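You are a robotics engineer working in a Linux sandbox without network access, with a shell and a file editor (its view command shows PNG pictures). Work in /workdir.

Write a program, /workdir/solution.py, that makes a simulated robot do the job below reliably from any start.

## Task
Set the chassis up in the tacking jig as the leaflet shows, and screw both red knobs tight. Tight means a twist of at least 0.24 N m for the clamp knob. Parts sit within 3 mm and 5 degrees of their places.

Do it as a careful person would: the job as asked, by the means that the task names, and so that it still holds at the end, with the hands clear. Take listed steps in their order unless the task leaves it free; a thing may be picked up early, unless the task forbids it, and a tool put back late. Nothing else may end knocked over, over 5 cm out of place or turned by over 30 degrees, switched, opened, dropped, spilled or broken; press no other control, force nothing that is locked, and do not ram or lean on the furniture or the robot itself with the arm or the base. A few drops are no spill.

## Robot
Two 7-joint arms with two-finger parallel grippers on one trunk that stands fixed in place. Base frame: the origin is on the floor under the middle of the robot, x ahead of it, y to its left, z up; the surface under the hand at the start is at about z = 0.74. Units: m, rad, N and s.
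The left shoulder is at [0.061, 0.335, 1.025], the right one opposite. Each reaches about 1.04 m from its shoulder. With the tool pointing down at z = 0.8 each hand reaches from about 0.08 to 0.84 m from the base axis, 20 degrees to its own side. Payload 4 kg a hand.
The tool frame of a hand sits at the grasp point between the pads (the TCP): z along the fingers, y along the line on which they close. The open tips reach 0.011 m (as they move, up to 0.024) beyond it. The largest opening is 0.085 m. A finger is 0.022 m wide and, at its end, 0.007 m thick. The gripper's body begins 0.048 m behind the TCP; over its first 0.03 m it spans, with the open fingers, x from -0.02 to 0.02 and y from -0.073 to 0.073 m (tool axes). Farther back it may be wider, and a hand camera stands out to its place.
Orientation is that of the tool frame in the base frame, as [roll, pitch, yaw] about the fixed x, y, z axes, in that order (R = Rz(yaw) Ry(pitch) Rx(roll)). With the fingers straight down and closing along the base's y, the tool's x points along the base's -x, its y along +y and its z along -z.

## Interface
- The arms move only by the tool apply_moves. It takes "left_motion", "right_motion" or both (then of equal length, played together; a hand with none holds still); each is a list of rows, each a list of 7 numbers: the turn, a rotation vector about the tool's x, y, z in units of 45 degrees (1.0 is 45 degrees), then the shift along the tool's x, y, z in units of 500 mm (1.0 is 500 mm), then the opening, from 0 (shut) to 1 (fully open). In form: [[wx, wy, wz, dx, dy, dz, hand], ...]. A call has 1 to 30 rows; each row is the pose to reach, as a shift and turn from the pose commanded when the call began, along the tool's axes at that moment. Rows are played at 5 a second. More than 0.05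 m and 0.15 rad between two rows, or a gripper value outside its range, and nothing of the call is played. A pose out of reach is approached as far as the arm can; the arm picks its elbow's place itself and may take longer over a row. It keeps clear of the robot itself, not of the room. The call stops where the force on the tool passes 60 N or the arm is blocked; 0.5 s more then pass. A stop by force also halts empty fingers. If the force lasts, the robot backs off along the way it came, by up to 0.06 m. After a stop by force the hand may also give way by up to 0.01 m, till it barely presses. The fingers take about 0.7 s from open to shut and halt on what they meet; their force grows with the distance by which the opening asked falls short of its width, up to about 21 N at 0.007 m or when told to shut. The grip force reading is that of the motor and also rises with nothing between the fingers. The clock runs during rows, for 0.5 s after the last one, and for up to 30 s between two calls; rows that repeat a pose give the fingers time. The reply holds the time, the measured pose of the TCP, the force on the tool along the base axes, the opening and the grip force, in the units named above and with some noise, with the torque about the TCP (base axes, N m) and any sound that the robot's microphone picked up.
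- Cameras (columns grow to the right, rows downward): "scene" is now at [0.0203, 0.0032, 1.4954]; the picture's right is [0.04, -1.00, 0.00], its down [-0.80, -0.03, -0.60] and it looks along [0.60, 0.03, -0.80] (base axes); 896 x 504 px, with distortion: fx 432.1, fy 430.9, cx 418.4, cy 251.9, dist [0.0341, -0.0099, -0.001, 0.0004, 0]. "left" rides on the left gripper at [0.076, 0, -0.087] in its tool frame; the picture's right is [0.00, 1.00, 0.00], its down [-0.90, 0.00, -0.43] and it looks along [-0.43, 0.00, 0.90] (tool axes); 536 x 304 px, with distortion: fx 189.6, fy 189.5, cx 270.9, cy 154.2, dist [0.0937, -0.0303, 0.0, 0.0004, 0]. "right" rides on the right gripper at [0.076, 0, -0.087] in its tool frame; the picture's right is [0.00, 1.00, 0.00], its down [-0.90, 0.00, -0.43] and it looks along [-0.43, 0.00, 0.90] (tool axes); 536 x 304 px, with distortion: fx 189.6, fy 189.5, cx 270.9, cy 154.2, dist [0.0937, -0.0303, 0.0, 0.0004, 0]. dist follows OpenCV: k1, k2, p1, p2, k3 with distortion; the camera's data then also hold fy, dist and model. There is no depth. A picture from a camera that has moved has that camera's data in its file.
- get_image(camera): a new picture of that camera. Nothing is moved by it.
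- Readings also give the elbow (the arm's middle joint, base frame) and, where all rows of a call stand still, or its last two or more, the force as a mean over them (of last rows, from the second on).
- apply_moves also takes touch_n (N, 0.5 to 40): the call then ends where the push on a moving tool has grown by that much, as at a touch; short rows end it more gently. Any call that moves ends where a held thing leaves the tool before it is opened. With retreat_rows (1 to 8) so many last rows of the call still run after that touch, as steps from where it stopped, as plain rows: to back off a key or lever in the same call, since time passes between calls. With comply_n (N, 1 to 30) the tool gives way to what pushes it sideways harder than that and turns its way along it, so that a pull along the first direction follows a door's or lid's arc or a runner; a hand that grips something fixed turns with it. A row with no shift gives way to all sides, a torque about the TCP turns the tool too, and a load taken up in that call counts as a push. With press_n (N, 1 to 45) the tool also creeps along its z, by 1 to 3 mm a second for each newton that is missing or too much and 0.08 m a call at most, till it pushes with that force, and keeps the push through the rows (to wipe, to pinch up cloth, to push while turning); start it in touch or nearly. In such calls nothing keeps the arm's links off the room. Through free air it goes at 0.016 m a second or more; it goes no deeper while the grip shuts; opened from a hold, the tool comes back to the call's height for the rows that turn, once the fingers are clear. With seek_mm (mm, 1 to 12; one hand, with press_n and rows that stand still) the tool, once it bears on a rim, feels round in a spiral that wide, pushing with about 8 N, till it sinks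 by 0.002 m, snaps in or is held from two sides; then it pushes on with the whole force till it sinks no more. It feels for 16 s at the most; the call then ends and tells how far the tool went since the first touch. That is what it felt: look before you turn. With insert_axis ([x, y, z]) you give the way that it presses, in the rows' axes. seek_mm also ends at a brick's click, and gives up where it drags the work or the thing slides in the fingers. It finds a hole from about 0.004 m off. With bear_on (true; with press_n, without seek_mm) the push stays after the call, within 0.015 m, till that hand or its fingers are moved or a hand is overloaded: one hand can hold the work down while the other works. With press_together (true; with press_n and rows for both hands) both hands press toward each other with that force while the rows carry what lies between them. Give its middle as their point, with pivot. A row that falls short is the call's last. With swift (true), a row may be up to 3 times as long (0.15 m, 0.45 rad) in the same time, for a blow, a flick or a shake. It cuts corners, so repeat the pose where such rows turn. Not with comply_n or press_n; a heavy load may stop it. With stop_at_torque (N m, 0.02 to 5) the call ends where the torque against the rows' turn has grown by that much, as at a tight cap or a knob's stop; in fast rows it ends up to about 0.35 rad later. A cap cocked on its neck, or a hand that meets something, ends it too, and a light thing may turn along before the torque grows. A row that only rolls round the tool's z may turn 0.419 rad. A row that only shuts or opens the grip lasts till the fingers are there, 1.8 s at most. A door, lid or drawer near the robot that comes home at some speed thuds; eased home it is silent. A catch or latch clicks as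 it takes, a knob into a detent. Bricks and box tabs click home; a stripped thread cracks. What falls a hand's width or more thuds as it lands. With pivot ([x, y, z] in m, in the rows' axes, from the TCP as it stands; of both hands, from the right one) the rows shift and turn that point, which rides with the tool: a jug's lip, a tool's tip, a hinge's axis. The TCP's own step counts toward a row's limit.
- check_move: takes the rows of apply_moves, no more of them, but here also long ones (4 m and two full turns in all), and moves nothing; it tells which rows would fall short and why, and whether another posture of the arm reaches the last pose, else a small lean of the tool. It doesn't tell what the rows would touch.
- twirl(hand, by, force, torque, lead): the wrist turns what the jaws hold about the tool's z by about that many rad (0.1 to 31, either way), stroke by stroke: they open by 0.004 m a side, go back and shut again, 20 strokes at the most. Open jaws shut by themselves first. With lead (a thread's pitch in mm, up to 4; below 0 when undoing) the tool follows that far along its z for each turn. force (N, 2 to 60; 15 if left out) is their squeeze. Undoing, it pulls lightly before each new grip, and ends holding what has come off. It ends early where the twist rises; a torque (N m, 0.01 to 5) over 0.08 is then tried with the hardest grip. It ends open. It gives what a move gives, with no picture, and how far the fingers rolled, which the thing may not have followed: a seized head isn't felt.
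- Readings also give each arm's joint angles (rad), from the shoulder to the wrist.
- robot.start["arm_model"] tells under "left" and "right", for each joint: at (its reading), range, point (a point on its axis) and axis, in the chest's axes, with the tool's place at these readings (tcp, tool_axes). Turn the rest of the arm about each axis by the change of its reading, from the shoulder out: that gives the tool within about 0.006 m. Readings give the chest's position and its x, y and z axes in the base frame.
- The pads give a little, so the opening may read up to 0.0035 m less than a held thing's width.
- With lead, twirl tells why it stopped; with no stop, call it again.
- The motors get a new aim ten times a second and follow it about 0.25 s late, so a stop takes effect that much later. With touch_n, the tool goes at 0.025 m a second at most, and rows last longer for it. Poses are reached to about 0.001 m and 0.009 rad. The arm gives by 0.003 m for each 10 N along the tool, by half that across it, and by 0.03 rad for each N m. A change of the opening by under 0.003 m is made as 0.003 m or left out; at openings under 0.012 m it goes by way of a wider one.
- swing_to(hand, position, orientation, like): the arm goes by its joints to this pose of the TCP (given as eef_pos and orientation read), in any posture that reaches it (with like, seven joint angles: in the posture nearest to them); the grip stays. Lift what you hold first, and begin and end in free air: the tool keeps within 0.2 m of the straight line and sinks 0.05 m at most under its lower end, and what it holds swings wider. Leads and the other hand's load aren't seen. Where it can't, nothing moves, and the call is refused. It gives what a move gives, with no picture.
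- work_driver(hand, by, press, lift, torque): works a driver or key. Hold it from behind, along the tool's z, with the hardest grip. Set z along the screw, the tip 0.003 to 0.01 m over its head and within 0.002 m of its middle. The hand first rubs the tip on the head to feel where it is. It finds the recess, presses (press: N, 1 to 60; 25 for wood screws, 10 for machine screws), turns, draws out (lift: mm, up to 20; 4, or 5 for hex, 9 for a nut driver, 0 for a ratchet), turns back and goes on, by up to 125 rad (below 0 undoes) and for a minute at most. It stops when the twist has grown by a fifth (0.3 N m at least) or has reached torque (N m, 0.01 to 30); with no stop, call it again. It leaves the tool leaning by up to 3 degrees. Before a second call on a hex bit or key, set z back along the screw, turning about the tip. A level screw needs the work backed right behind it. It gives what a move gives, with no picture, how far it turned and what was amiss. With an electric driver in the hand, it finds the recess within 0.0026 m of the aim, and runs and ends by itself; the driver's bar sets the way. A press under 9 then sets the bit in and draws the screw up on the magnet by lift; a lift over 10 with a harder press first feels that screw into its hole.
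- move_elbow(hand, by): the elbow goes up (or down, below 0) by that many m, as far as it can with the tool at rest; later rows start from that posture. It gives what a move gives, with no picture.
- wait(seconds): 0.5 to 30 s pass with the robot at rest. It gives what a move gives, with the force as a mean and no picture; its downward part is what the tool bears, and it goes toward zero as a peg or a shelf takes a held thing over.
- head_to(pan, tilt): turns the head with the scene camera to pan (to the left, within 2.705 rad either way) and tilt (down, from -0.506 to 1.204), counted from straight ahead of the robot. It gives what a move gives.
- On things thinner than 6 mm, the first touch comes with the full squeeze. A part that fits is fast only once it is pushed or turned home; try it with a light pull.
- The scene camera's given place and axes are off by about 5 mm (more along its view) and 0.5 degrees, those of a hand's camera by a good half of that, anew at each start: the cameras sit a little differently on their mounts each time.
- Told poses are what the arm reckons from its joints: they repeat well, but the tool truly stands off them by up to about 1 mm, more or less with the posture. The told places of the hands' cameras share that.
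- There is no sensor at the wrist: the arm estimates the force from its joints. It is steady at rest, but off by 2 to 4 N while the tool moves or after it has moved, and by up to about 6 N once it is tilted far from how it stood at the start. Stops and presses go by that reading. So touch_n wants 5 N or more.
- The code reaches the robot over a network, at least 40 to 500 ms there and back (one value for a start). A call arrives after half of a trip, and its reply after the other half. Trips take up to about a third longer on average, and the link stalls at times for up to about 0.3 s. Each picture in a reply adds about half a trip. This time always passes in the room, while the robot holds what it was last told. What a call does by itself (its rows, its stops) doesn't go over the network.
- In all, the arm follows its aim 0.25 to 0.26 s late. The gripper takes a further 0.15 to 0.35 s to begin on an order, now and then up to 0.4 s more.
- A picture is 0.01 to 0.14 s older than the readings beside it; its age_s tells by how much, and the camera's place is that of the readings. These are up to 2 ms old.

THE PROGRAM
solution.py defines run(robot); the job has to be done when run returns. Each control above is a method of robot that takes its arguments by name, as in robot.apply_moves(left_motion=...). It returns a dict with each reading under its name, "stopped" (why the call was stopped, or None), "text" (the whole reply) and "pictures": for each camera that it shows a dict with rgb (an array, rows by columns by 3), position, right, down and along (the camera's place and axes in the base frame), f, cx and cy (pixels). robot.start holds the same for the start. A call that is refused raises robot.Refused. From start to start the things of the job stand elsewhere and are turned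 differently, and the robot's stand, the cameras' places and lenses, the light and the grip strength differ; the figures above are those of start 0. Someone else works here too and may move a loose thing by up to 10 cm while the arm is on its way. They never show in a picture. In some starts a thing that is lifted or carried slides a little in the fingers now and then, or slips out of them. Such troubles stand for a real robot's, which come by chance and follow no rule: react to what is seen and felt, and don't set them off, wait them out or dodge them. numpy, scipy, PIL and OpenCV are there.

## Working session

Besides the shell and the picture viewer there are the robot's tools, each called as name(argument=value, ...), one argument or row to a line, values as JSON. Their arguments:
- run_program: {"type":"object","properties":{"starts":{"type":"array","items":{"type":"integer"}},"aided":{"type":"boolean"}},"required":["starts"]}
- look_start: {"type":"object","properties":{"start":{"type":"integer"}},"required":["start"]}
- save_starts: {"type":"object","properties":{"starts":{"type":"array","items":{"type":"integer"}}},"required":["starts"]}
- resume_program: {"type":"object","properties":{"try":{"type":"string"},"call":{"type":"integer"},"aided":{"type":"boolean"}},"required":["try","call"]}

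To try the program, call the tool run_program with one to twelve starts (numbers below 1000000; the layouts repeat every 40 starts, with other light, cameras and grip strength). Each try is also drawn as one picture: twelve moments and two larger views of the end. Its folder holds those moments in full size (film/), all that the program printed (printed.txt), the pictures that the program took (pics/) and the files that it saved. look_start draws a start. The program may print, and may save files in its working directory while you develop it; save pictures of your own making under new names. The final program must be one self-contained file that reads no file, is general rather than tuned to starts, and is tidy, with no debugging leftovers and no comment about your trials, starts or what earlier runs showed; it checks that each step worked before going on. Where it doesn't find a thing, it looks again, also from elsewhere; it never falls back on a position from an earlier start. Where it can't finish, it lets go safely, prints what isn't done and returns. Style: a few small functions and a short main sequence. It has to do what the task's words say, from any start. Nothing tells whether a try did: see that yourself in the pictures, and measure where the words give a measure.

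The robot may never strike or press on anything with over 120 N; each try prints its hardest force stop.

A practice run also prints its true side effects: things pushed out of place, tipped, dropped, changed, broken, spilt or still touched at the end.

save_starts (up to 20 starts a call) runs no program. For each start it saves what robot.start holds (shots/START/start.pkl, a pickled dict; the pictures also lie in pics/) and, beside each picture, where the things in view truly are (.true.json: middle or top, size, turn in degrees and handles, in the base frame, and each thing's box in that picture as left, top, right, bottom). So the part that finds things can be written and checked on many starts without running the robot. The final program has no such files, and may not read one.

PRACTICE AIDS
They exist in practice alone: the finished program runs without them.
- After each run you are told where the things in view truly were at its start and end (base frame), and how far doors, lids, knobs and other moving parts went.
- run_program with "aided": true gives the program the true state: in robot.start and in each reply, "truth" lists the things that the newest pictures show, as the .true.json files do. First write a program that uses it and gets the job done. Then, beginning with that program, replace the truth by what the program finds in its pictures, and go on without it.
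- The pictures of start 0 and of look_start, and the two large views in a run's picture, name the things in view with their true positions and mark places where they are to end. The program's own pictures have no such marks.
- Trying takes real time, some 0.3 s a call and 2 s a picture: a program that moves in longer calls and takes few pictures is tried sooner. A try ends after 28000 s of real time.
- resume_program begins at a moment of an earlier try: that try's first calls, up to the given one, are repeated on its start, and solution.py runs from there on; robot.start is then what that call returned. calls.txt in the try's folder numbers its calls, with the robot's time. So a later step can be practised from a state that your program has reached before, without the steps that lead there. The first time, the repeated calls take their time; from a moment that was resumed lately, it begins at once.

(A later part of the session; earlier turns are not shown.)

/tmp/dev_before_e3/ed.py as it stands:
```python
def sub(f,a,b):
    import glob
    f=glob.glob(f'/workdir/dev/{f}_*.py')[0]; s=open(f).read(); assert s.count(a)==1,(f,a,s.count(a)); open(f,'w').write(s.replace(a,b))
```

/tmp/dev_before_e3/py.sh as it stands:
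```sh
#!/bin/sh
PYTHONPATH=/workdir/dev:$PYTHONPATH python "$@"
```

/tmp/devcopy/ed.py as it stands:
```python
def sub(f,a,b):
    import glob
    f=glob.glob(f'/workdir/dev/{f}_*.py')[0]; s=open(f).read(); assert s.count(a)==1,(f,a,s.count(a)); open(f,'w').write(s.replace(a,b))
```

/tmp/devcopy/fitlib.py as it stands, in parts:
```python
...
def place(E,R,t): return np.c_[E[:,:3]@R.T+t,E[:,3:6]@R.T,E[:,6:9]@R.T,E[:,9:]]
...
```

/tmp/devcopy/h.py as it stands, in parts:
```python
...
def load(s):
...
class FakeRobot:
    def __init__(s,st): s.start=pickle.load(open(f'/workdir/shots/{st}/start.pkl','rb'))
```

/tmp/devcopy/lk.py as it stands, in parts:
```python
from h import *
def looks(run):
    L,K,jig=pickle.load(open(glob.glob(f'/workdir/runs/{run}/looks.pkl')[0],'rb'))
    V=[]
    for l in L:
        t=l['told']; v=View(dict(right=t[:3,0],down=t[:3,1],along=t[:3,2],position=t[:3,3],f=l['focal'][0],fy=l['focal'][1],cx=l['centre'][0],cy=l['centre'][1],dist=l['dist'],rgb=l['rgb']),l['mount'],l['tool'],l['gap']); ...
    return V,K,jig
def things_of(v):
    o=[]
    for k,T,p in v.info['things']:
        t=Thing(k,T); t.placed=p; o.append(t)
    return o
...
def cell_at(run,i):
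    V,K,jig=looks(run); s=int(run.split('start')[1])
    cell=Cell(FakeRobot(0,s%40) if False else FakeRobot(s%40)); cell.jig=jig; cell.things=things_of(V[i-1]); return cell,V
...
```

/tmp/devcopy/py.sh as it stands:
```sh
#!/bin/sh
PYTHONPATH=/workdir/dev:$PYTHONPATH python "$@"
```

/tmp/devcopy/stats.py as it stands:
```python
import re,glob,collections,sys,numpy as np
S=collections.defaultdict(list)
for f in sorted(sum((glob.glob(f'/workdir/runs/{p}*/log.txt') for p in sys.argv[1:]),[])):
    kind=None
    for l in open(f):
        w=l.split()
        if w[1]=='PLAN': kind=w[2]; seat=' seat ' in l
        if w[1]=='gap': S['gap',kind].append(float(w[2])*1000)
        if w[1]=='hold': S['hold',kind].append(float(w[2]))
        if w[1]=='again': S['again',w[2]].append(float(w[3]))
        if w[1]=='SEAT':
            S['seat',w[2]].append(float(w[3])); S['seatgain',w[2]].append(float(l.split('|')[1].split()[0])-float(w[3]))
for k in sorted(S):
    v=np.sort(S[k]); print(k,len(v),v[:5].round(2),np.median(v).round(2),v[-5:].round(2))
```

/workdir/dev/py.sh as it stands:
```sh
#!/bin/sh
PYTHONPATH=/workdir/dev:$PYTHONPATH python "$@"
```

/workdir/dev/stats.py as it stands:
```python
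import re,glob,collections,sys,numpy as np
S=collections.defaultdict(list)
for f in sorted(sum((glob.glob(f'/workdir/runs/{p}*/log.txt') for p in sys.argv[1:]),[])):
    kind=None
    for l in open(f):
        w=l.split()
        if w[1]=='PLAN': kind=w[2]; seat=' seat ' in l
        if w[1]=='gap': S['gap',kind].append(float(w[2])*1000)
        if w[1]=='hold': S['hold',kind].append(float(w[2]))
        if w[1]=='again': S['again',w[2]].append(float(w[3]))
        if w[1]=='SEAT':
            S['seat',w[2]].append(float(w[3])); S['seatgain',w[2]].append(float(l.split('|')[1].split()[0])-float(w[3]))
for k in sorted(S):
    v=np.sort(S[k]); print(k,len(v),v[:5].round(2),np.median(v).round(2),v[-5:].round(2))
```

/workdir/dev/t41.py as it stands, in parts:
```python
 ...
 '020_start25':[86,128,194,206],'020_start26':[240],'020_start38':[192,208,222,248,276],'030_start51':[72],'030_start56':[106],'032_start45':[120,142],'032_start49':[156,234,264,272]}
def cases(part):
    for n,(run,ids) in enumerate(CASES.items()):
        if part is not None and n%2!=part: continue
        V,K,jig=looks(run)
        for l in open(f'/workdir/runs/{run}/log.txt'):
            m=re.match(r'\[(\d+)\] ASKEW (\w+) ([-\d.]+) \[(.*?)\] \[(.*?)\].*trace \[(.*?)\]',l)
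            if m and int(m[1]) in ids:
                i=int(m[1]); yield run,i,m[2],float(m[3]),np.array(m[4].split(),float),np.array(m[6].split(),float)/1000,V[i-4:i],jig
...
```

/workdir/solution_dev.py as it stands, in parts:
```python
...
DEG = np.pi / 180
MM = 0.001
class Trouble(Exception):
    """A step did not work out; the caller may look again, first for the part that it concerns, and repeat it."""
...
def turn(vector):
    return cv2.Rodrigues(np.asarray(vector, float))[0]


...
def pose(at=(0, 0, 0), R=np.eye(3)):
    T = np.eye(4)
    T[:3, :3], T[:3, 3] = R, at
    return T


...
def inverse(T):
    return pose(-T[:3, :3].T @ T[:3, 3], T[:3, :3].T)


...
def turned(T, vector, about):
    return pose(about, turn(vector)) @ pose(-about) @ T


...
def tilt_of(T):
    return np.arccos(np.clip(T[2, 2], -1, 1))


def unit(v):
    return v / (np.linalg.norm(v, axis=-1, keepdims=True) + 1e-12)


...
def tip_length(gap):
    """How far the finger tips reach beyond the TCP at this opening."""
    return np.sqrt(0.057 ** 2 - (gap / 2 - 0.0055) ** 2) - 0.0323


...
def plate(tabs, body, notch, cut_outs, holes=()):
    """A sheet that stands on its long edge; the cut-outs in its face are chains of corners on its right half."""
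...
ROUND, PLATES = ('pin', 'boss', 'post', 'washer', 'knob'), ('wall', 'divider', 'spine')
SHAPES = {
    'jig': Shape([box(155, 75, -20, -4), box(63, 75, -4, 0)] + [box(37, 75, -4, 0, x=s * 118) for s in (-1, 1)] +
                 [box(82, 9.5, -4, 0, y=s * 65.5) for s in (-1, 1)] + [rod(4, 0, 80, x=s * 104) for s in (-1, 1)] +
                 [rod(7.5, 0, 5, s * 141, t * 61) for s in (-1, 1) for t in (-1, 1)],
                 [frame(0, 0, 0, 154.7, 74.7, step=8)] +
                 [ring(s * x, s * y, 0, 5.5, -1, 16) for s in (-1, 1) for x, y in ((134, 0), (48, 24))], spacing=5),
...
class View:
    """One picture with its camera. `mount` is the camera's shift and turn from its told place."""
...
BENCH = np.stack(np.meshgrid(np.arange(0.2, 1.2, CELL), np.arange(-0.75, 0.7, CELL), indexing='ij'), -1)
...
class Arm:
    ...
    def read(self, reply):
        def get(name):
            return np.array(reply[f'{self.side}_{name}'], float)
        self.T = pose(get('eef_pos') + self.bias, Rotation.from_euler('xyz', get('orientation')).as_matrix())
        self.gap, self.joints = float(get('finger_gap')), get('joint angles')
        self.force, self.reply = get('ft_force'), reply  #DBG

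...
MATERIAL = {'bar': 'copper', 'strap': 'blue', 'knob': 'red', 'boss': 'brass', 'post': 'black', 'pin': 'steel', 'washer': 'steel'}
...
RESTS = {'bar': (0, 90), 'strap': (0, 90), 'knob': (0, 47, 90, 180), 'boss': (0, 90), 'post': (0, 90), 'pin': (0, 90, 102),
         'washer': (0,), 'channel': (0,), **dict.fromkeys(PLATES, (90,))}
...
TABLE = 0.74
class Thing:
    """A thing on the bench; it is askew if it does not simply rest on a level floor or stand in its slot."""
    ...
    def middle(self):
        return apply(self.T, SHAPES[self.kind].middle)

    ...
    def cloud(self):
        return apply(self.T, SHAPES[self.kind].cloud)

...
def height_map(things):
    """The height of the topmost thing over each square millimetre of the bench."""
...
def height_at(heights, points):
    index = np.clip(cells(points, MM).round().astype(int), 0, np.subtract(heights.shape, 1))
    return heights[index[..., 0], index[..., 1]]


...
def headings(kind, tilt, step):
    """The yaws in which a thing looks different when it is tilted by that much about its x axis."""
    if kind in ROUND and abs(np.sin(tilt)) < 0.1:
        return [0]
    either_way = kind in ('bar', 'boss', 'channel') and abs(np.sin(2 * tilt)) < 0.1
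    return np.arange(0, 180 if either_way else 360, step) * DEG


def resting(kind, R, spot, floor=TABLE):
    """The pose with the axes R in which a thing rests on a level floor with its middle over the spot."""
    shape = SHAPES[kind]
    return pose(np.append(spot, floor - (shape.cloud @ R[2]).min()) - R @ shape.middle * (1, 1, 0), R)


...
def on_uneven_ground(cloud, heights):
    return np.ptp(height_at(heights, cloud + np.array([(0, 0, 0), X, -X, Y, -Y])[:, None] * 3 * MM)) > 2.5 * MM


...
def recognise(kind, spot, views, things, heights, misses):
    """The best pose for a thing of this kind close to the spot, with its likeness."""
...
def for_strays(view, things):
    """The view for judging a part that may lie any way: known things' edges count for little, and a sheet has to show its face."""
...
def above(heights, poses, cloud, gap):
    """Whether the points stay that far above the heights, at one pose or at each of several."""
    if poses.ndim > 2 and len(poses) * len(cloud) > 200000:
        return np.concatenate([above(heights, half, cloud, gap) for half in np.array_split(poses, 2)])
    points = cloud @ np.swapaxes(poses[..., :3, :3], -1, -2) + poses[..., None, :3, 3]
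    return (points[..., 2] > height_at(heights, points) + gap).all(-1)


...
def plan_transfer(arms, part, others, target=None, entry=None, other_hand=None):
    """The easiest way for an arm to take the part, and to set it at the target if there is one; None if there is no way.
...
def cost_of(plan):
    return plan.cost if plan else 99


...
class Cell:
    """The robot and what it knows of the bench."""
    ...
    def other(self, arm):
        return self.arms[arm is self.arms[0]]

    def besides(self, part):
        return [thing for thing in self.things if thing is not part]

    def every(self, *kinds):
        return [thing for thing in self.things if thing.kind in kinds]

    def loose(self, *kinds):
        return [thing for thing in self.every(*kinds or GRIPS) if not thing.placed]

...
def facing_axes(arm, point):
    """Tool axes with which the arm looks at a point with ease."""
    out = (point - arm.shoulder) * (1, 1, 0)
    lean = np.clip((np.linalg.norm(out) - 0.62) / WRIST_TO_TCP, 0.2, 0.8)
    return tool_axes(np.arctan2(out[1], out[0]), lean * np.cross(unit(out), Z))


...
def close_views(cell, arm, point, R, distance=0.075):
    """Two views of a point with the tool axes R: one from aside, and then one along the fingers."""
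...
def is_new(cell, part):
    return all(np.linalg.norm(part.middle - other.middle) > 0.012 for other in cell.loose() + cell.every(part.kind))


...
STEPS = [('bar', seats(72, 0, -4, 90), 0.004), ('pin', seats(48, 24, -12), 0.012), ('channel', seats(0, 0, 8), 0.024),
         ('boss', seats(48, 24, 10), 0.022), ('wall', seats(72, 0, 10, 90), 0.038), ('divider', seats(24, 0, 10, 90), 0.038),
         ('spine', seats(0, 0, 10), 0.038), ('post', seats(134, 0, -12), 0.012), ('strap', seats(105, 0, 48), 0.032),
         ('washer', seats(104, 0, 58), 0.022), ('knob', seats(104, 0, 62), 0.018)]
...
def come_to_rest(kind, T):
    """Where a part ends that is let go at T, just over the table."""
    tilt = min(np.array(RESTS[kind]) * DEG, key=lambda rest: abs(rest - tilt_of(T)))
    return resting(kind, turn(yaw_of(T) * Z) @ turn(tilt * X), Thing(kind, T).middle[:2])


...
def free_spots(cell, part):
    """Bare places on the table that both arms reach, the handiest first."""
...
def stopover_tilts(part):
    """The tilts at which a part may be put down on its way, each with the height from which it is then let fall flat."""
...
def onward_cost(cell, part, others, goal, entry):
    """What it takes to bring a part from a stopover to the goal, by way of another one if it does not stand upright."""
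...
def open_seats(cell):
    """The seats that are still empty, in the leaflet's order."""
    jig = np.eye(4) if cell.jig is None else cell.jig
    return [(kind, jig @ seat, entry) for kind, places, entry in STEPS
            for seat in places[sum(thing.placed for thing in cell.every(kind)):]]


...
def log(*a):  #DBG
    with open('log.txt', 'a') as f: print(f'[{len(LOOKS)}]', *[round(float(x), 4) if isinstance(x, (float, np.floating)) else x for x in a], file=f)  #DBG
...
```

View /workdir/v/a.png

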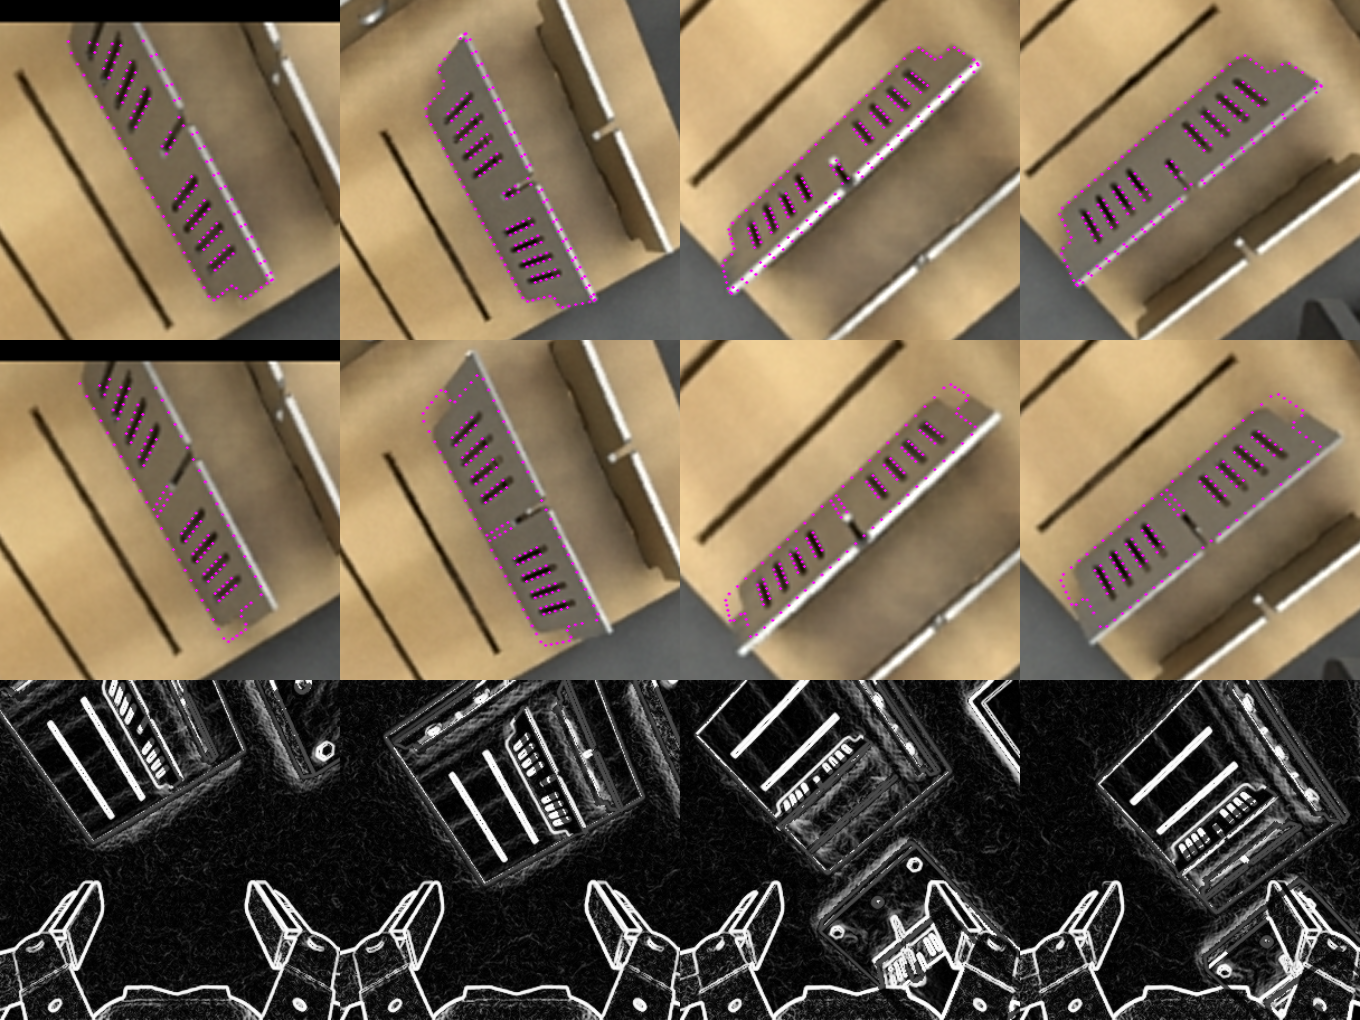

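```bash
cd /workdir/dev; cat > e34.py <<'E'
from ed import sub
sub('p4',"61 if kind == 'channel' else 188, 7.5)","61 if kind == 'channel' else 166 if kind in PLATES else 188, 7.5)")
sub('p4','''        guesses = [turned(T, 5 * DEG * axis, Thing(kind, T).middle) for axis in (0 * Z, X, -X, Y, -Y, Z, -Z)]
''','''        turns = [*np.array([0 * Z, X, -X, Y, -Y, Z, -Z]) * 5 * DEG, np.pi * T[:3, 1]]
        guesses = [turned(T, vector, Thing(kind, T).middle) for vector in turns]
''')
E
python e34.py; ./py.sh t37.py | head -3; (./py.sh t41.py 0 > /tmp/o0.txt 2>&1 &) ; sleep 2; timeout 500 ./py.sh t41.py 1 > /tmp/o1.txt 2>&1; cat /tmp/o0.txt /tmp/o1.txt
```

```text
[0.69  0.382 0.74 ] -3.518136278112122
0.6205810486415445 [0.667 0.371 0.774] [0.003 0.557 0.831] 50.35048580169678
0.39 [0.595 0.418 0.754] [ 0.     0.383 -0.924] 90
019_start10 104 wall old 0.74 [699.18 136.65 757.25] new 0.72 [678.2 190.4 758.7] [ 0.   -0.01  1.  ] TRUE [-1.2 -0.4  0.3] t0 59
019_start10 124 wall old 0.83 [661.76 136.12 757.25] new 0.73 [677.7 192.  759.2] [-0.    0.11  0.99] TRUE [-0.7 -2.  -0.2] t0 59
020_start10 118 bar old 0.89 [ 526.98 -151.22  748.09] new 0.89 [ 527.  -151.2  748.1] [-0.01  0.04  1.  ] TRUE [-1.  -0.8 -2.1] t0 39
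020_start10 130 pin old 0.5 [476.87  -0.83 744.78] new 0.43 [487.6 -10.1 756.2] [-0.06  0.1  -0.99] TRUE [-10.6   8.1  -9.2] t101 19
020_start10 208 pin old 0.49 [725.56 -93.58 767.43] new 0.45 [721.7 -93.  777.9] [0.08 0.75 0.66] TRUE [  4.3  -4.  -10.9] t101 23
020_start10 314 channel old 0.81 [516.4  186.42 760.2 ] new 0.81 [516.4 186.4 760.2] [ 0.   -0.01  1.  ] TRUE [-1.4  0.6 -0.2] t0 20
020_start10 330 boss old 0.52 [519.44 -37.38 746.63] new 0.53 [519.8 -37.4 748.1] [0.03 0.04 1.  ] TRUE [ 0.2 -2.6 -0.1] t90 14
020_start10 376 wall old 0.88 [705.04 336.59 758.96] new 0.86 [705.  336.6 759. ] [-0.01  1.    0.  ] TRUE [-1.  -0.6  0. ] t90 66
020_start10 414 wall old 0.77 [697.56 381.73 766.38] new 0.57 [696.6 385.3 766.3] [0.01 0.05 1.  ] TRUE [-0.6 -1.3  0.7] t0 30
020_start10 568 wall old 0.61 [647.02 321.48 777.43] new 0.81 [703.4 341.7 759.4] [-0.01  1.   -0.02] TRUE [-0.4  0.3 -0.4] t90 62
020_start10 642 wall old 0.73 [640.9  352.01 781.16] new 0.87 [703.8 341.7 759.2] [-0.01  1.   -0.  ] TRUE [-0.8  0.3 -0.2] t90 43
020_start18 76 wall old 0.83 [637.96 125.14 741.31] new 0.81 [638.  125.1 741.3] [-0.    1.    0.01] TRUE [ 1.  -1.1 -0.3] t90 62
019_start24 112 divider old 0.9 [594.41 124.57 760.39] new 0.82 [594.4 124.6 760.4] [ 0.36  0.93 -0.01] TRUE [-0.4  0.4  0.6] t90 45
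019_start24 247 washer old 0.75 [ 636.05 -123.14  760.91] new 0.67 [ 636.1 -123.1  761. ] [0.01 0.08 1.  ] TRUE [-0.1  0.1  1. ] t0 20
019_start24 285 washer old 0.47 [606.88 142.36 759.08] new 0.36 [617.6  10.8 772.2] [-0.    1.   -0.01] TRUE [  18.4 -133.8  -10.2] t0 21
020_start15 38 bar old 0.78 [510.2  -17.76 744.17] new 0.78 [510.2 -17.8 744.1] [-0.    0.04  1.  ] TRUE [-0.2 -0.2  1.9] t180 48
020_start15 50 bar old 0.69 [619.35 -22.71 761.45] new 0.69 [619.4 -22.7 761.5] [-0.04 -0.04  1.  ]  52
020_start15 98 pin old 0.67 [625.87 -28.26 789.74] new 0.57 [625.9 -28.  789.6] [-0.   -0.01  1.  ]  21
020_start15 160 boss old 0.66 [644.01  -0.18 779.78] new 0.34 [643.7  -0.3 780.3] [-0.02  0.02  1.  ] TRUE [ 0.3  2.3 -2.3] t0 15
020_start15 182 divider old 0.78 [569.69 215.04 761.32] new 0.75 [571.9 209.5 768.1] [-0.    0.35 -0.94] TRUE [  2.1  31.5 -27.1] t90 55
020_start15 188 divider old 0.88 [573.97 238.82 741.64] new 0.85 [574.  238.8 741.6] [ 0.    1.   -0.01] TRUE [ 0.   2.2 -0.6] t90 46
020_start25 86 wall old 0.81 [641.99 288.35 758.32] new 0.61 [641.7 289.  758.3] [ 0.   -0.01  1.  ] TRUE [ 1.3 -1.   0.7] t0 61
020_start25 128 wall old 0.56 [495.92  -3.49 767.62] new 0.3 [462.9 -77.9 783.8] [-0.62  0.24 -0.75] TRUE [152.1 193.9 -12.8] t90 44
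020_start25 194 wall old 0.72 [610.41 385.42 782.52] new 0.3 [608.9 383.9 787.7] [0.84 0.09 0.54] TRUE [ 64.1  58.1 -20.7] t0 64
```

```bash
cd /workdir/dev; sleep 200; cat /tmp/o0.txt | tail -n +13; pgrep -f t41
```

```text
020_start18 93 wall old 0.79 [635.68 270.52 773.8 ] new 0.72 [635.6 270.3 773.8] [ 0.36 -0.01  0.93] TRUE [ 0.4 -1.3  0.2] t22 51
020_start18 107 divider old 0.73 [698.57 153.82 758.65] new 0.58 [622.9 119.1 755.3] [-0.03  0.    1.  ] TRUE [66.1 32.9  3.7] t0 44
020_start18 125 divider old 0.88 [692.39 160.42 741.61] new 0.86 [692.4 160.4 741.6] [0.01 1.   0.01] TRUE [ 0.6 -1.4 -0.6] t90 38
020_start26 240 bar old 0.77 [ 594.44 -223.97  764.01] new 0.72 [ 594.4 -224.   764. ] [0.24 0.96 0.13] TRUE [ 0.6  1.  -2. ] t103 64
11552
11554
```

```bash
cd /workdir/dev; pkill -f t41.py; cat > e35.py <<'E'
from ed import sub
sub('p4','''    sunk = Thing(kind, T).cloud[:, 2].min() < TABLE - 6 * MM
''','''    sunk = np.mean(Thing(kind, T).cloud[:, 2] < TABLE - 3 * MM) > 0.25
''')
sub('p4','''    views = [for_strays(view, others) for view in views]
''','''    views = [for_strays(view, [other for other in others if MATERIAL.get(kind) in (None, MATERIAL.get(other.kind))]) for view in views]
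''')
sub('p4',"known things' edges count for little","the edges of these things count for little")
E
python e35.py; python - <<'E'
s=open('/workdir/dev/t41.py').read()
a=s.index('CASES='); b=s.index('def cases')
s=s[:a]+"CASES={'020_start10':[130,208],'020_start15':[98,160],'020_start18':[107],'020_start38':[192,208,222,276],'030_start51':[72],'030_start56':[106],'032_start45':[142],'032_start49':[156,234,272]}\n"+s[b:]
open('/workdir/dev/t41b.py','w').write(s)
E
(./py.sh t41b.py 0 > /tmp/o0.txt 2>&1 &) ; sleep 2; timeout 560 ./py.sh t41b.py 1 > /tmp/o1.txt 2>&1; cat /tmp/o0.txt /tmp/o1.txt
```

```text
020_start10 130 pin old 0.5 [476.87  -0.83 744.78] new 0.5 [476.7  -0.7 744.7] [ 0.02  0.92 -0.39] TRUE [ 0.3 -1.3  2.3] t101 19
./py.sh: line 2: 11605 Killed                     PYTHONPATH=/workdir/dev:$PYTHONPATH python "$@"
020_start15 98 pin old 0.67 [625.87 -28.26 789.74] new 0.66 [625.9 -27.9 789.5] [ 0. -0.  1.]  20
020_start15 160 boss old 0.66 [644.01  -0.18 779.78] new 0.65 [643.7  -0.3 780.3] [-0.02  0.02  1.  ] TRUE [ 0.3  2.3 -2.3] t0 14
020_start38 192 post old 0.73 [582.05 174.75 768.96] new 0.73 [582.1 174.7 769. ] [0.12 0.99 0.01] TRUE [-1.1 -0.7  0. ] t90 22
020_start38 208 post old 0.57 [ 739.89 -147.65  766.95] new 0.57 [ 739.9 -147.6  767. ] [-0.01  1.    0.03] TRUE [ 1.1 -1.4  0. ] t90 20
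020_start38 222 strap old 0.8 [621.53 154.78 812.2 ] new 0.8 [621.5 154.8 812.2] [ 0.   -0.01  1.  ] TRUE [-1.5  0.2  0.8] t0 124
020_start38 276 washer old 0.72 [582.38 154.18 761.14] new 0.72 [582.4 154.2 761.2] [0.01 0.   1.  ] TRUE [-1.4 -0.2  0.8] t0 21
030_start56 106 divider old 0.73 [550.61 -12.59 778.43] new 0.45 [577.  -34.8 812.4] [0.73 0.36 0.58]  64
032_start49 156 pin old 0.51 [ 692.52 -291.81  780.69] new 0.29 [ 693.7 -291.7  768.7] [ 0.02 -0.09  1.  ]  23
032_start49 234 pin old 0.6 [485.56 -30.57 753.83] new 0.52 [464.4  34.1 757.7] [ 0.34 -0.06  0.94]  25
032_start49 272 pin old 0.59 [348.21 -50.9  752.6 ] new 0.48 [368.1 -30.1 749.4] [ 0.01  0.99 -0.11]  26
```

```bash
cd /workdir/dev; cat > e36.py <<'E'
from ed import sub
sub('p4','''    views = [for_strays(view, [other for other in others if MATERIAL.get(kind) in (None, MATERIAL.get(other.kind))]) for view in views]
''','''    mistakable = [other for other in others if kind not in MATERIAL or other.kind == kind or (other.kind in MATERIAL and not other.placed)]
    views = [for_strays(view, mistakable) for view in views]
''')
E
python e36.py; python - <<'E'
s=open('/workdir/dev/lk.py').read()
s=s.replace("def looks(run):\n    L,K,jig=pickle.load(open(glob.glob(f'/workdir/runs/{run}/looks.pkl')[0],'rb'))\n    V=[]\n    for l in L:\n        t=l['told']; v=View(","class Lazy:\n    def __init__(s,L): s.L=L\n    def __len__(s): return len(s.L)\n    def __getitem__(s,i):\n        if isinstance(i,slice): return [s[k] for k in range(*i.indices(len(s.L)))]\n        l=s.L[i]\n        t=l['told']; v=View(")
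s=s.replace("v.info=l; V.append(v)\n    return V,K,jig","v.info=l; return v\ndef looks(run):\n    L,K,jig=pickle.load(open(glob.glob(f'/workdir/runs/{run}/looks.pkl')[0],'rb'))\n    return Lazy(L),K,jig")
open('/workdir/dev/lk.py','w').write(s)
E
cat > t43.py <<'E'
# upright against upside down, in the close looks and the sweeps
from lk import *
import h
for run in sys.argv[1:]:
    V,K,jig=looks(run); o=[]
    sweep_=V[10:26]
    for i,kind,T,tag in K:
        if kind in ('pin','post') and tag=='again' and T[2,2]>0.9 and i<140:
            th=things_of(V[i]); p=min([x for x in th if x.kind==kind],key=lambda x:np.linalg.norm(x.T[:3,3]-T[:3,3])); others=[x for x in th if x is not p]; H=height_map(others); r=[]
            for views in (V[i-1:i+1],sweep_)[:1 if np.linalg.norm(p.middle[:2]-(0.44,0))<0.09 else 2]:
                for rest in ((0,),(180,)):
                    RESTS[kind]=rest; r.append(recognise(kind,p.middle[:2],views,others,H,[])[0])
            o.append(f'{kind}{i+1} '+'/'.join(f'{x:.2f}' for x in r))
    print(run,*o,sep=' | ',flush=True)
E
./py.sh t43.py 032_start45 031_start56 031_start59 031_start60 031_start61 031_start63 031_start97 032_start47 032_start62 032_start78 032_start58 032_start64 032_start66
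```

```text
032_start45 | post48 0.66/0.63/0.62/0.59 | pin52 0.42/0.52 | pin58 0.70/0.57/0.52/0.40 | pin60 0.65/0.53
031_start56 | pin38 0.64/0.61/0.75/0.59 | pin44 0.67/0.54/0.63/0.50 | post88 0.63/0.63/0.66/0.62 | post94 0.64/0.60/0.86/0.75
031_start59 | pin56 0.69/0.54 | pin62 0.70/0.52/0.70/0.48 | post108 0.70/0.69/0.64/0.60 | post114 0.68/0.63/0.81/0.76 | post116 0.83/0.79
031_start60 | pin40 0.55/0.46/0.67/0.47 | pin46 0.53/0.41/0.73/0.59 | post90 0.78/0.75/0.79/0.76 | post96 0.85/0.79/0.71/0.68
031_start61 | pin42 0.62/0.55/0.69/0.49 | pin48 0.60/0.50/0.69/0.48 | post92 0.76/0.74/0.78/0.73 | post98 0.84/0.79/0.85/0.78
031_start63 | pin38 0.81/0.62/0.76/0.54 | pin44 0.64/0.52/0.77/0.53 | post88 0.49/0.49/0.59/0.57 | post94 0.77/0.73/0.70/0.68
031_start97 | pin50 0.59/0.46/0.64/0.51 | pin56 0.76/0.62/0.55/0.39 | pin58 0.67/0.57 | post112 0.57/0.55/0.66/0.65 | post118 0.74/0.70/0.70/0.70
032_start47 | pin42 0.80/0.64/0.65/0.46 | pin48 0.69/0.58/0.74/0.62 | post94 0.65/0.64/0.72/0.71 | post100 0.69/0.67/0.80/0.68
032_start62 | pin38 0.66/0.54/0.61/0.45 | pin44 0.67/0.60/0.66/0.42 | post90 0.58/0.59/0.80/0.78 | post96 0.63/0.62/0.66/0.62
032_start78 | pin56 0.67/0.52/0.66/0.55 | pin62 0.62/0.45/0.76/0.53 | post106 0.73/0.70 | post112 0.54/0.51/0.66/0.63
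032_start58 | pin36 0.55/0.51/0.52/0.57 | pin42 0.57/0.50/0.75/0.61 | post98 0.79/0.73/0.78/0.73 | post104 0.82/0.77/0.72/0.67
032_start64 | pin42 0.58/0.59/0.45/0.52 | pin52 0.67/0.50 | pin58 0.60/0.51/0.75/0.62 | post104 0.53/0.52/0.67/0.64 | post110 0.85/0.71/0.86/0.75 | post112 0.81/0.77
032_start66 | pin38 0.66/0.57/0.70/0.51 | pin44 0.69/0.52/0.74/0.57 | post90 0.78/0.74/0.74/0.71 | post96 0.71/0.68/0.73/0.74
```

```bash
cd /workdir/dev; cat > t44.py <<'E'
# lying parts: as found against end for end
from lk import *
import h
for run in sys.argv[1:]:
    V,K,jig=looks(run); o=[]
    for i,kind,T,tag in K:
        if kind in ('pin','post') and tag=='again' and abs(T[2,2])<0.5:
            th=things_of(V[i]); p=min([x for x in th if x.kind==kind],key=lambda x:np.linalg.norm(x.T[:3,3]-T[:3,3])); others=[x for x in th if x is not p]; H=height_map(others); r=[]
            y=np.arctan2(T[0,2],-T[1,2]); RESTS[kind]=(90,102) if kind=='pin' else (90,)
            for views in (V[i-1:i+1],V[10:26])[:2 if i<52 else 1]:
                for add in (0,np.pi):
                    h.headings=lambda *a:y+add+np.array([-15,0,15])*DEG
                    r.append(recognise(kind,Thing(kind,T).middle[:2],views,others,H,[])[0])
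            sight=unit(V[i].eye-Thing(kind,T).middle)@T[:3,2]
            o.append(f'{kind}{i+1} s{sight:.2f} '+'/'.join(f'{x:.2f}' for x in r))
    print(run,*o,sep=' | ',flush=True)
E
grep -l "again p[io][ns]t\? .* tilt \(9.\|10.\|8.\)" ../runs/0[123]*/log.txt | while read f; do d=$(dirname $f); [ -f $d/looks.pkl ] && basename $d; done | tr '\n' ' ' > /tmp/l; cat /tmp/l; echo; timeout 560 ./py.sh t44.py $(cat /tmp/l)
```

```text
016_start5 016_start9 018_start5 018_start9 020_start10 020_start15 020_start38 032_start45 032_start49 032_start64 
016_start5 | pin120 s0.86 0.53/0.45
016_start9 | pin75 s0.30 0.55/0.42 | pin77 s0.77 0.58/0.50
018_start5 | pin130 s0.87 0.50/0.47
018_start9 | pin72 s-0.42 0.57/0.38 | pin74 s0.35 0.52/0.47 | pin120 s0.57 0.57/0.42 | pin122 s0.36 0.58/0.43
020_start10 | pin124 s0.92 0.57/0.55 | pin162 s0.28 0.60/0.52 | pin164 s0.18 0.33/0.36 | pin196 s0.81 0.60/0.61 | pin238 s0.36 0.17/0.17 | pin268 s0.54 0.56/0.42 | pin270 s0.55 0.58/0.47 | pin300 s0.29 0.57/0.43 | pin302 s0.55 0.60/0.52
020_start15 | pin86 s0.82 0.57/0.55
020_start38 | pin142 s0.31 0.58/0.48 | post194 s-0.38 0.67/0.54 | post196 s0.36 0.77/0.62 | post210 s0.33 0.67/0.48
032_start45 | pin50 s-0.82 0.52/0.53/0.40/0.53
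032_start49 | pin50 s-0.42 0.63/0.35/0.54/0.41 | pin52 s0.30 0.53/0.44/0.10/0.08 | pin198 s0.47 0.56/0.50 | pin200 s0.17 0.15/0.14 | pin310 s-0.43 0.63/0.38 | pin312 s0.33 0.58/0.46 | pin314 s0.44 0.60/0.51
032_start64 | pin48 s-0.50 0.56/0.34/0.07/0.09 | pin50 s0.83 0.57/0.52/0.07/0.05
```

```bash
cd /workdir/dev; python - <<'E'
import glob,re,collections
D=collections.defaultdict(list)
for f in sorted(glob.glob('/workdir/runs/0[23]*/log.txt')):
    k=None
    for l in open(f):
        m=re.match(r'\[\d+\] PLAN (\w+)',l)
        if m: k=m[1]
        m=re.match(r'\[\d+\] gap ([\d.]+)',l)
        if m: D[k].append(round(float(m[1])*1000,1))
for k,v in D.items(): print(k,sorted(collections.Counter(v).items()))
E
./py.sh stats.py 030 031 032 | cut -c1-200
```

```text
boss [(0.0, 1), (15.2, 1), (15.5, 16), (15.6, 21), (15.7, 14), (15.8, 3), (15.9, 3), (16.0, 14), (16.1, 13)]
bar [(0.0, 3), (12.0, 52), (12.1, 6), (15.8, 8), (15.9, 12), (16.0, 39), (16.1, 20), (16.4, 1)]
pin [(0.0, 1), (7.9, 1), (15.5, 7), (15.6, 14), (15.7, 11), (15.8, 7), (15.9, 7), (16.0, 22), (16.1, 14), (16.4, 1), (17.3, 3)]
washer [(0.0, 3), (21.8, 1), (22.0, 2), (22.2, 1), (22.3, 8), (22.4, 6), (22.6, 4), (22.7, 3), (22.8, 11), (22.9, 13), (23.0, 1), (23.2, 2), (23.3, 2)]
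channel [(1.9, 8), (2.0, 28), (2.1, 7), (2.2, 5)]
wall [(0.0, 2), (1.9, 14), (2.0, 27), (2.1, 17), (2.2, 8), (31.0, 1), (37.4, 1)]
divider [(0.0, 10), (1.9, 13), (2.0, 23), (2.1, 10), (2.2, 6)]
strap [(0.0, 1), (24.7, 3), (24.8, 27), (24.9, 7), (25.0, 5), (25.1, 1), (25.2, 11), (25.3, 1)]
spine [(1.9, 6), (2.0, 10), (2.1, 5), (2.2, 1)]
post [(17.5, 10), (17.6, 12), (17.7, 7), (17.8, 1), (17.9, 6), (18.0, 16), (18.1, 2)]
knob [(30.7, 2), (30.8, 4), (31.1, 2), (31.2, 4), (31.3, 2), (31.4, 1), (31.5, 6), (31.6, 8), (31.7, 3), (31.8, 1), (31.9, 7), (32.0, 10), (32.1, 1)]
('again', 'bar') 60 [0.48 0.82 0.82 0.83 0.83] 0.89 [0.92 0.92 0.92 0.92 0.95]
('again', 'boss') 62 [0.62 0.62 0.64 0.65 0.65] 0.74 [0.84 0.84 0.84 0.85 0.87]
('again', 'channel') 38 [0.69 0.8  0.8  0.84 0.84] 0.88 [0.93 0.93 0.93 0.95 0.96]
('again', 'divider') 45 [0.79 0.82 0.84 0.86 0.87] 0.99 [1. 1. 1. 1. 1.]
('again', 'knob') 52 [0.03 0.85 0.87 0.87 0.87] 0.88 [0.89 0.89 0.9  0.9  0.9 ]
('again', 'pin') 70 [0.   0.01 0.04 0.04 0.09] 0.63 [0.76 0.77 0.78 0.8  0.81]
('again', 'post') 47 [0.41 0.49 0.53 0.54 0.57] 0.73 [0.83 0.83 0.84 0.85 0.85]
('again', 'spine') 21 [0.79 0.81 0.84 0.85 0.87] 0.94 [0.98 1.   1.   1.   1.  ]
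('again', 'strap') 50 [0.89 0.89 0.89 0.89 0.89] 0.91 [0.92 0.92 0.93 0.93 0.93]
('again', 'wall') 52 [0.58 0.65 0.79 0.81 0.88] 0.99 [1. 1. 1. 1. 1.]
('again', 'washer') 49 [0.48 0.48 0.51 0.53 0.54] 0.59 [0.68 0.69 0.7  0.72 0.76]
('gap', 'bar') 58 [ 0.   0.  15.8 15.8 15.9] 16.0 [16.1 16.1 16.1 16.1 16.1]
('gap', 'boss') 62 [ 0.  15.5 15.5 15.5 15.5] 15.7 [16.1 16.1 16.1 16.1 16.1]
('gap', 'channel') 38 [1.9 1.9 1.9 1.9 1.9] 2.0 [2.1 2.1 2.1 2.1 2.2]
('gap', 'divider') 45 [1.9 1.9 1.9 1.9 1.9] 2.0 [2.1 2.1 2.1 2.2 2.2]
('gap', 'knob') 51 [30.7 30.7 30.8 30.8 30.8] 31.6 [32.  32.  32.  32.  32.1]
('gap', 'pin') 62 [ 0.   7.9 15.5 15.6 15.6] 15.95 [16.1 16.1 16.4 17.3 17.3]
('gap', 'post') 47 [17.5 17.5 17.5 17.5 17.5] 17.7 [18.  18.  18.  18.1 18.1]
('gap', 'spine') 21 [1.9 1.9 1.9 1.9 1.9] 2.0 [2.1 2.1 2.1 2.1 2.2]
('gap', 'strap') 50 [ 0.  24.7 24.7 24.7 24.8] 24.8 [25.2 25.2 25.2 25.2 25.2]
('gap', 'wall') 52 [1.9 1.9 1.9 1.9 1.9] 2.0 [2.1 2.1 2.1 2.2 2.2]
('gap', 'washer') 49 [21.8 22.  22.2 22.3 22.3] 22.8 [23.  23.2 23.2 23.3 23.3]
('hold', 'bar') 96 [0.74 0.78 0.79 0.8  0.81] 0.91 [0.99 0.99 0.99 1.   1.  ]
('hold', 'boss') 92 [0.48 0.51 0.52 0.6  0.6 ] 0.91 [0.98 0.98 0.98 1.   1.  ]
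('hold', 'channel') 86 [0.4  0.41 0.41 0.42 0.42] 0.87 [0.95 0.95 0.96 0.96 0.97]
('hold', 'divider') 92 [0.59 0.64 0.73 0.73 0.73] 0.95 [1. 1. 1. 1. 1.]
('hold', 'knob') 82 [0.69 0.73 0.74 0.76 0.77] 0.85 [0.95 0.95 0.95 0.95 0.97]
('hold', 'pin') 96 [0.43 0.53 0.55 0.62 0.64] 0.81 [0.92 0.93 0.94 0.96 1.  ]
('hold', 'post') 84 [0.54 0.55 0.59 0.61 0.64] 0.84 [1. 1. 1. 1. 1.]
('hold', 'spine') 42 [0.56 0.59 0.59 0.59 0.65] 0.75 [0.85 0.85 0.85 0.86 0.88]
('hold', 'strap') 84 [0.65 0.7  0.71 0.73 0.74] 0.91 [0.98 0.99 0.99 1.   1.  ]
('hold', 'wall') 100 [0.38 0.38 0.42 0.54 0.54] 0.92 [1. 1. 1. 1. 1.]
('hold', 'washer') 84 [0.6  0.6  0.65 0.65 0.67] 0.81 [0.95 0.95 0.96 0.96 1.  ]
('seat', 'boss') 46 [0.76 0.76 0.77 0.78 0.81] 0.9 [0.96 0.96 0.97 0.98 0.99]
('seat', 'channel') 23 [0.74 0.81 0.83 0.85 0.86] 0.88 [0.92 0.92 0.92 0.93 0.97]
('seat', 'knob') 41 [0.   0.74 0.75 0.75 0.76] 0.83 [0.88 0.89 0.89 0.92 0.92]
('seat', 'pin') 48 [0.55 0.75 0.81 0.82 0.83] 0.91 [0.96 0.96 0.97 0.97 0.99]
('seat', 'post') 42 [0.79 0.84 0.84 0.85 0.85] 0.97 [0.99 1.   1.   1.   1.  ]
('seat', 'strap') 42 [0.75 0.78 0.79 0.79 0.8 ] 0.84 [0.92 0.92 0.93 0.95 0.97]
('seat', 'washer') 42 [0.76 0.8  0.8  0.8  0.81] 0.9 [0.96 0.96 0.97 0.99 1.  ]
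('seatgain', 'boss') 46 [-0.33 -0.07 -0.05 -0.04 -0.04] -0.01 [0.04 0.06 0.07 0.08 0.11]
('seatgain', 'channel') 23 [-0.01  0.    0.    0.    0.  ] 0.0 [0.   0.   0.   0.   0.01]
('seatgain', 'knob') 41 [-0.03 -0.03 -0.03 -0.03 -0.02] 0.0 [0.03 0.03 0.03 0.07 0.13]
('seatgain', 'pin') 48 [-0.1  -0.1  -0.09 -0.06 -0.05] 0.01 [0.06 0.06 0.08 0.14 0.16]
('seatgain', 'post') 42 [-0.05 -0.04 -0.03 -0.03 -0.02] 0.0 [0.01 0.02 0.03 0.04 0.05]
('seatgain', 'strap') 42 [-0.03 -0.02 -0.02 -0.01 -0.01] 0.0 [0.03 0.04 0.05 0.07 0.08]
('seatgain', 'washer') 42 [-0.04 -0.04 -0.03 -0.02 -0.01] 0.02 [0.09 0.09 0.09 0.1  0.11]
```

```bash
cd /workdir/dev; cat > e37.py <<'E'
from ed import sub
sub('p4',"'post': 'black', 'pin': 'steel', 'washer': 'steel'}","'post': 'black', 'washer': 'steel', 'pin': 'steel'}")
sub('p5',"(part.kind in ('pin', 'post') and abs(part.T[2, 2]) < 0.5):","(part.kind == 'post' and part.lying):")
sub('p4','''    @property
    def on_head(self):''','''    @property
    def lying(self):
        return self.kind in ROUND and bool(abs(self.T[2, 2]) < 0.5)

    @property
    def on_head(self):''')
sub('p7','''def is_new(cell, part):
    return all(np.linalg.norm(part.middle - other.middle) > 0.012 for other in cell.loose() + cell.every(part.kind))
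''','''def is_new(part, known):
    """Whether a find is none of the known things; from above, a washer looks much like a standing pin."""
    return all(np.linalg.norm((part.middle - other.middle)[:2 if {part.kind, other.kind} == {'pin', 'washer'} else 3]) >
               (0.015 if MATERIAL.get(other.kind) == MATERIAL.get(part.kind) else 0.011) for other in known)
''')
sub('p7',"if is_new(cell, plate)]","if is_new(plate, cell.every(*PLATES))]")
sub('p7',"if all(np.linalg.norm(part.middle - other.middle) > (0.015 if other.kind == kind else 0.011) for other in kept):","if is_new(part, kept):")
sub('p7',"and is_new(cell, part):","and is_new(part, cell.loose() + cell.every(part.kind)):")
sub('p7',"    part.askew = kind not in MATERIAL or on_uneven_ground(part.cloud, heights)\n",
"""    sunk = (height_at(heights, part.cloud) - part.cloud[:, 2]).max() > 7 * MM
    part.askew = kind not in MATERIAL or sunk or on_uneven_ground(part.cloud, heights)
""")
sub('p8','''    """Finds the part closely from where the hand will come down on it."""
    arm, others = plan.arm, cell.besides(part)
    arm.opening = max(plan.opening, 0.04)
    views = close_views(cell, arm, part.middle, plan.pick[:3, :3], 0.075 if part.kind in MATERIAL else 0.11)
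''','''    """Finds the part closely from where the hand will come down on it; the ends of a lying one are told apart from above."""
    arm, others = plan.arm, cell.besides(part)
    arm.opening = max(plan.opening, 0.04)
    look = functools.partial(close_views, cell, arm, part.middle, distance=0.075 if part.kind in MATERIAL else 0.11)
    from_above = facing_axes(arm, part.middle)
    views = (look(from_above) if part.lying else []) + look(plan.pick[:3, :3]) or look(from_above)
''')
sub('p8',"arm.gap < plan.width + 2 * MM:","arm.gap < plan.width + (1 if part.kind in ROUND else 2) * MM:")
sub('p8',"if share > max(0.5, better - 0.2) and","if share > max(0.64, better - 0.2) and")
sub('p8',"    if better < 0.5:\n","    if better < 0.75:\n")
sub('p8','''    return [(kind, jig @ seat, entry) for kind, places, entry in STEPS
            for seat in places[sum(thing.placed for thing in cell.every(kind)):]]''','''    return [(kind, jig @ seat, entry) for kind, places, entry in STEPS for seat in places
            if not any(thing.placed and np.allclose(thing.T, jig @ seat) for thing in cell.every(kind))]''')
sub('p8',"(part.kind == 'knob' or part.T[2, 2] > -0.5)\n    return [(0, 0), (90 * DEG, 0)] if part.kind in ROUND and overturned else [(0, 0)]",
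"(part.kind not in ('boss', 'washer') or part.lying)\n    return [(0, 0), (90 * DEG, 0)] if part.kind in ROUND and overturned else [(0, 0)]")
sub('p8',"        return 1 + cost_of(plan_transfer(","        return 2 + cost_of(plan_transfer(")
sub('p8',"    for _ in range(3):\n        spot = BENCH","    for _ in range(6):\n        spot = BENCH")
sub('p8','''    kind, others = part.kind, cell.besides(part)
    if not plan_transfer(cell.arms, part, others):
        return None
    for spot in free_spots(cell, part):
        options = []
        for tilt, drop in stopover_tilts(part):
            for yaw in headings(kind, tilt, 45):
                stop = resting(kind, turn(yaw * Z) @ turn(tilt * X), spot, TABLE + drop)
                first = plan_transfer(cell.arms, part, others, stop)
                onward = first and onward_cost(cell, Thing(kind, come_to_rest(kind, stop)), others, goal, entry)
                if first and onward < cost_of(None):
                    options.append((first.cost + onward, (onward, first, stop)))
        if options:
            return min(options, key=lambda option: option[0])[1]
''','''    kind, others, options = part.kind, cell.besides(part), []
    taking = plan_transfer(cell.arms, part, others)
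    for tilt, drop in stopover_tilts(part) if taking else ():
        for spot in free_spots(cell, part):
            for yaw in headings(kind, tilt, 45):
                stop = resting(kind, turn(yaw * Z) @ turn(tilt * X), spot, TABLE + drop)
                first = plan_transfer(cell.arms, part, others, stop)
                onward = first and onward_cost(cell, Thing(kind, come_to_rest(kind, stop)), others, goal, entry)
                if first and onward < cost_of(None):
                    options.append((onward, first, stop))
            if any(first.cost < taking.cost + 3.6 for _, first, _ in options):
                return min(options, key=total_cost)
    return min(options, key=total_cost, default=None)
''')
sub('p8','''def find_stopover(''','''def total_cost(stopover):
    return stopover[0] + stopover[1].cost


def find_stopover(''')
sub('p8','''def advance(cell, kind, goal, entry):
    """Does the next thing that brings a part of this kind to the goal."""
    if not cell.loose(kind):
        raise Trouble(f'no {kind} was found')
    part = min(cell.loose(kind), key=lambda part: np.linalg.norm(part.middle - goal[:3, 3]) - part.askew)
''','''def next_part(cell, kind, goal):
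    """The part to take next: one that lies askew, else the plate with the fewest neighbours, else the nearest."""
    def rank(part):
        neighbours = sum(np.linalg.norm(plate.middle - part.middle) < 0.05 for plate in cell.loose(*PLATES))
        return not part.askew, neighbours * (kind in PLATES), np.linalg.norm(part.middle - goal[:3, 3])

    if not cell.loose(kind):
        raise Trouble(f'no {kind} was found')
    return min(cell.loose(kind), key=rank)


def advance(cell, kind, goal, entry):
    """Does the next thing that brings a part of this kind to the goal."""
    part = next_part(cell, kind, goal)
''')
E
python e37.py; cat > t45.py <<'E'
from lk import *
import h
h.log=lambda *a:print('   ',*a)
def show(name):
    def f(cell,part,*a): print('   ->',name,part.kind,[(round(x.cost,2),x.arm.side,'open',round(x.opening*1000),(inverse(x.start) @ x.pick @ pose(Z * tip_length(x.width)))[:3, 3]*1000,(np.arcsin([x.pick[2,0],x.place[2,0]])/DEG).round()) if isinstance(x,Plan) else (x[:3,3],round(tilt_of(x)/DEG)) if isinstance(x,np.ndarray) and x.shape==(4,4) else x for x in a])
    return f
h.transfer=show('transfer'); h.hand_over=show('hand_over'); h.press_on=lambda *a:print('   press',a[1],a[3])
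def at(kind,mid,yaw,roll=0,pitch=0):
    R=turn(yaw*DEG*Z)@turn(pitch*DEG*Y)@turn(roll*DEG*X); return pose(np.array(mid)-R@SHAPES[kind].middle,R)
def adv(cell,k=None):
    kk,goal,entry=[s for s in open_seats(cell) if k in (None,s[0])][0]; t0=time.time()
    try: advance(cell,kk,goal,entry)
    except Trouble as e: print('   T',e)
    print('   ',round(time.time()-t0),'s',flush=True)
if __name__=='__main__':
    from t37 import things,jig
    cell=Cell(FakeRobot(25)); cell.jig=jig; cell.things=things+[Thing('wall',at('wall',(0.667,0.371,0.774),-4,34),True)]; things[-1].placed=True
    adv(cell,'wall')
    cell,V=cell_at('032_start49',50); base=[t for t in cell.things if not t.lying]
    for yaw in range(0,360,45):
        cell.things=base+[Thing('pin',resting('pin',turn(yaw*DEG*Z)@turn(90*DEG*X),(0.49,0.115)))]; cell.things[-2].placed=True
        adv(cell,'pin')
    cell.things=base+[Thing('pin',resting('pin',turn(180*DEG*X),(0.49,0.115)))]; adv(cell,'pin')
E
./py.sh t45.py
```

```text
[0.69  0.382 0.74 ] -3.518136278112122
   -> transfer wall [(np.float64(4.84), 'left', 'open', 14, array([16.,  0., 31.]), array([-6., -7.])), (array([0.62, 0.17, 0.77]), 0), 0.038]
    3 s
   -> transfer pin [(np.float64(3.66), 'left', 'open', 27, array([-0. ,  0. , 12.5]), array([-30.,  60.])), (array([ 0.494, -0.036,  0.74 ]), 0), None]
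    2 s
   -> transfer pin [(np.float64(3.45), 'right', 'open', 27, array([-0. ,  4. ,  9.5]), array([ 45., -45.])), (array([ 0.416, -0.018,  0.74 ]), 0), None]
    1 s
   -> transfer pin [(np.float64(2.79), 'left', 'open', 27, array([-0. ,  0. , 10.5]), array([-38.,  52.])), (array([ 0.494, -0.036,  0.74 ]), 0), None]
    1 s
   -> transfer pin [(np.float64(2.89), 'left', 'open', 27, array([-0. ,  0. , 10.5]), array([-30.,  60.])), (array([ 0.494, -0.036,  0.74 ]), 0), None]
    1 s
   -> transfer pin [(np.float64(0.1), 'right', 'open', 27, array([-0. , -4. , 16.5]), array([8., 8.])), (array([ 0.478, -0.052,  0.748]), 90), None]
    9 s
   -> transfer pin [(np.float64(0.03), 'left', 'open', 27, array([-0. , -4. , 16.5]), array([0., 0.])), (array([ 0.516, -0.036,  0.748]), 90), None]
    9 s
   -> transfer pin [(np.float64(0.04), 'left', 'open', 27, array([-0. , -4. , 16.5]), array([0., 0.])), (array([ 0.516, -0.036,  0.748]), 90), None]
    9 s
   -> transfer pin [(np.float64(0.14), 'right', 'open', 27, array([ 0. , -4. , 14.5]), array([-8., -8.])), (array([ 0.516, -0.036,  0.748]), 90), None]
    9 s
   -> transfer pin [(np.float64(2.76), 'right', 'open', 27, array([-0. ,  0. , 21.5]), array([ 52., -38.])), (array([ 0.478, -0.052,  0.748]), 90), None]
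    10 s
```

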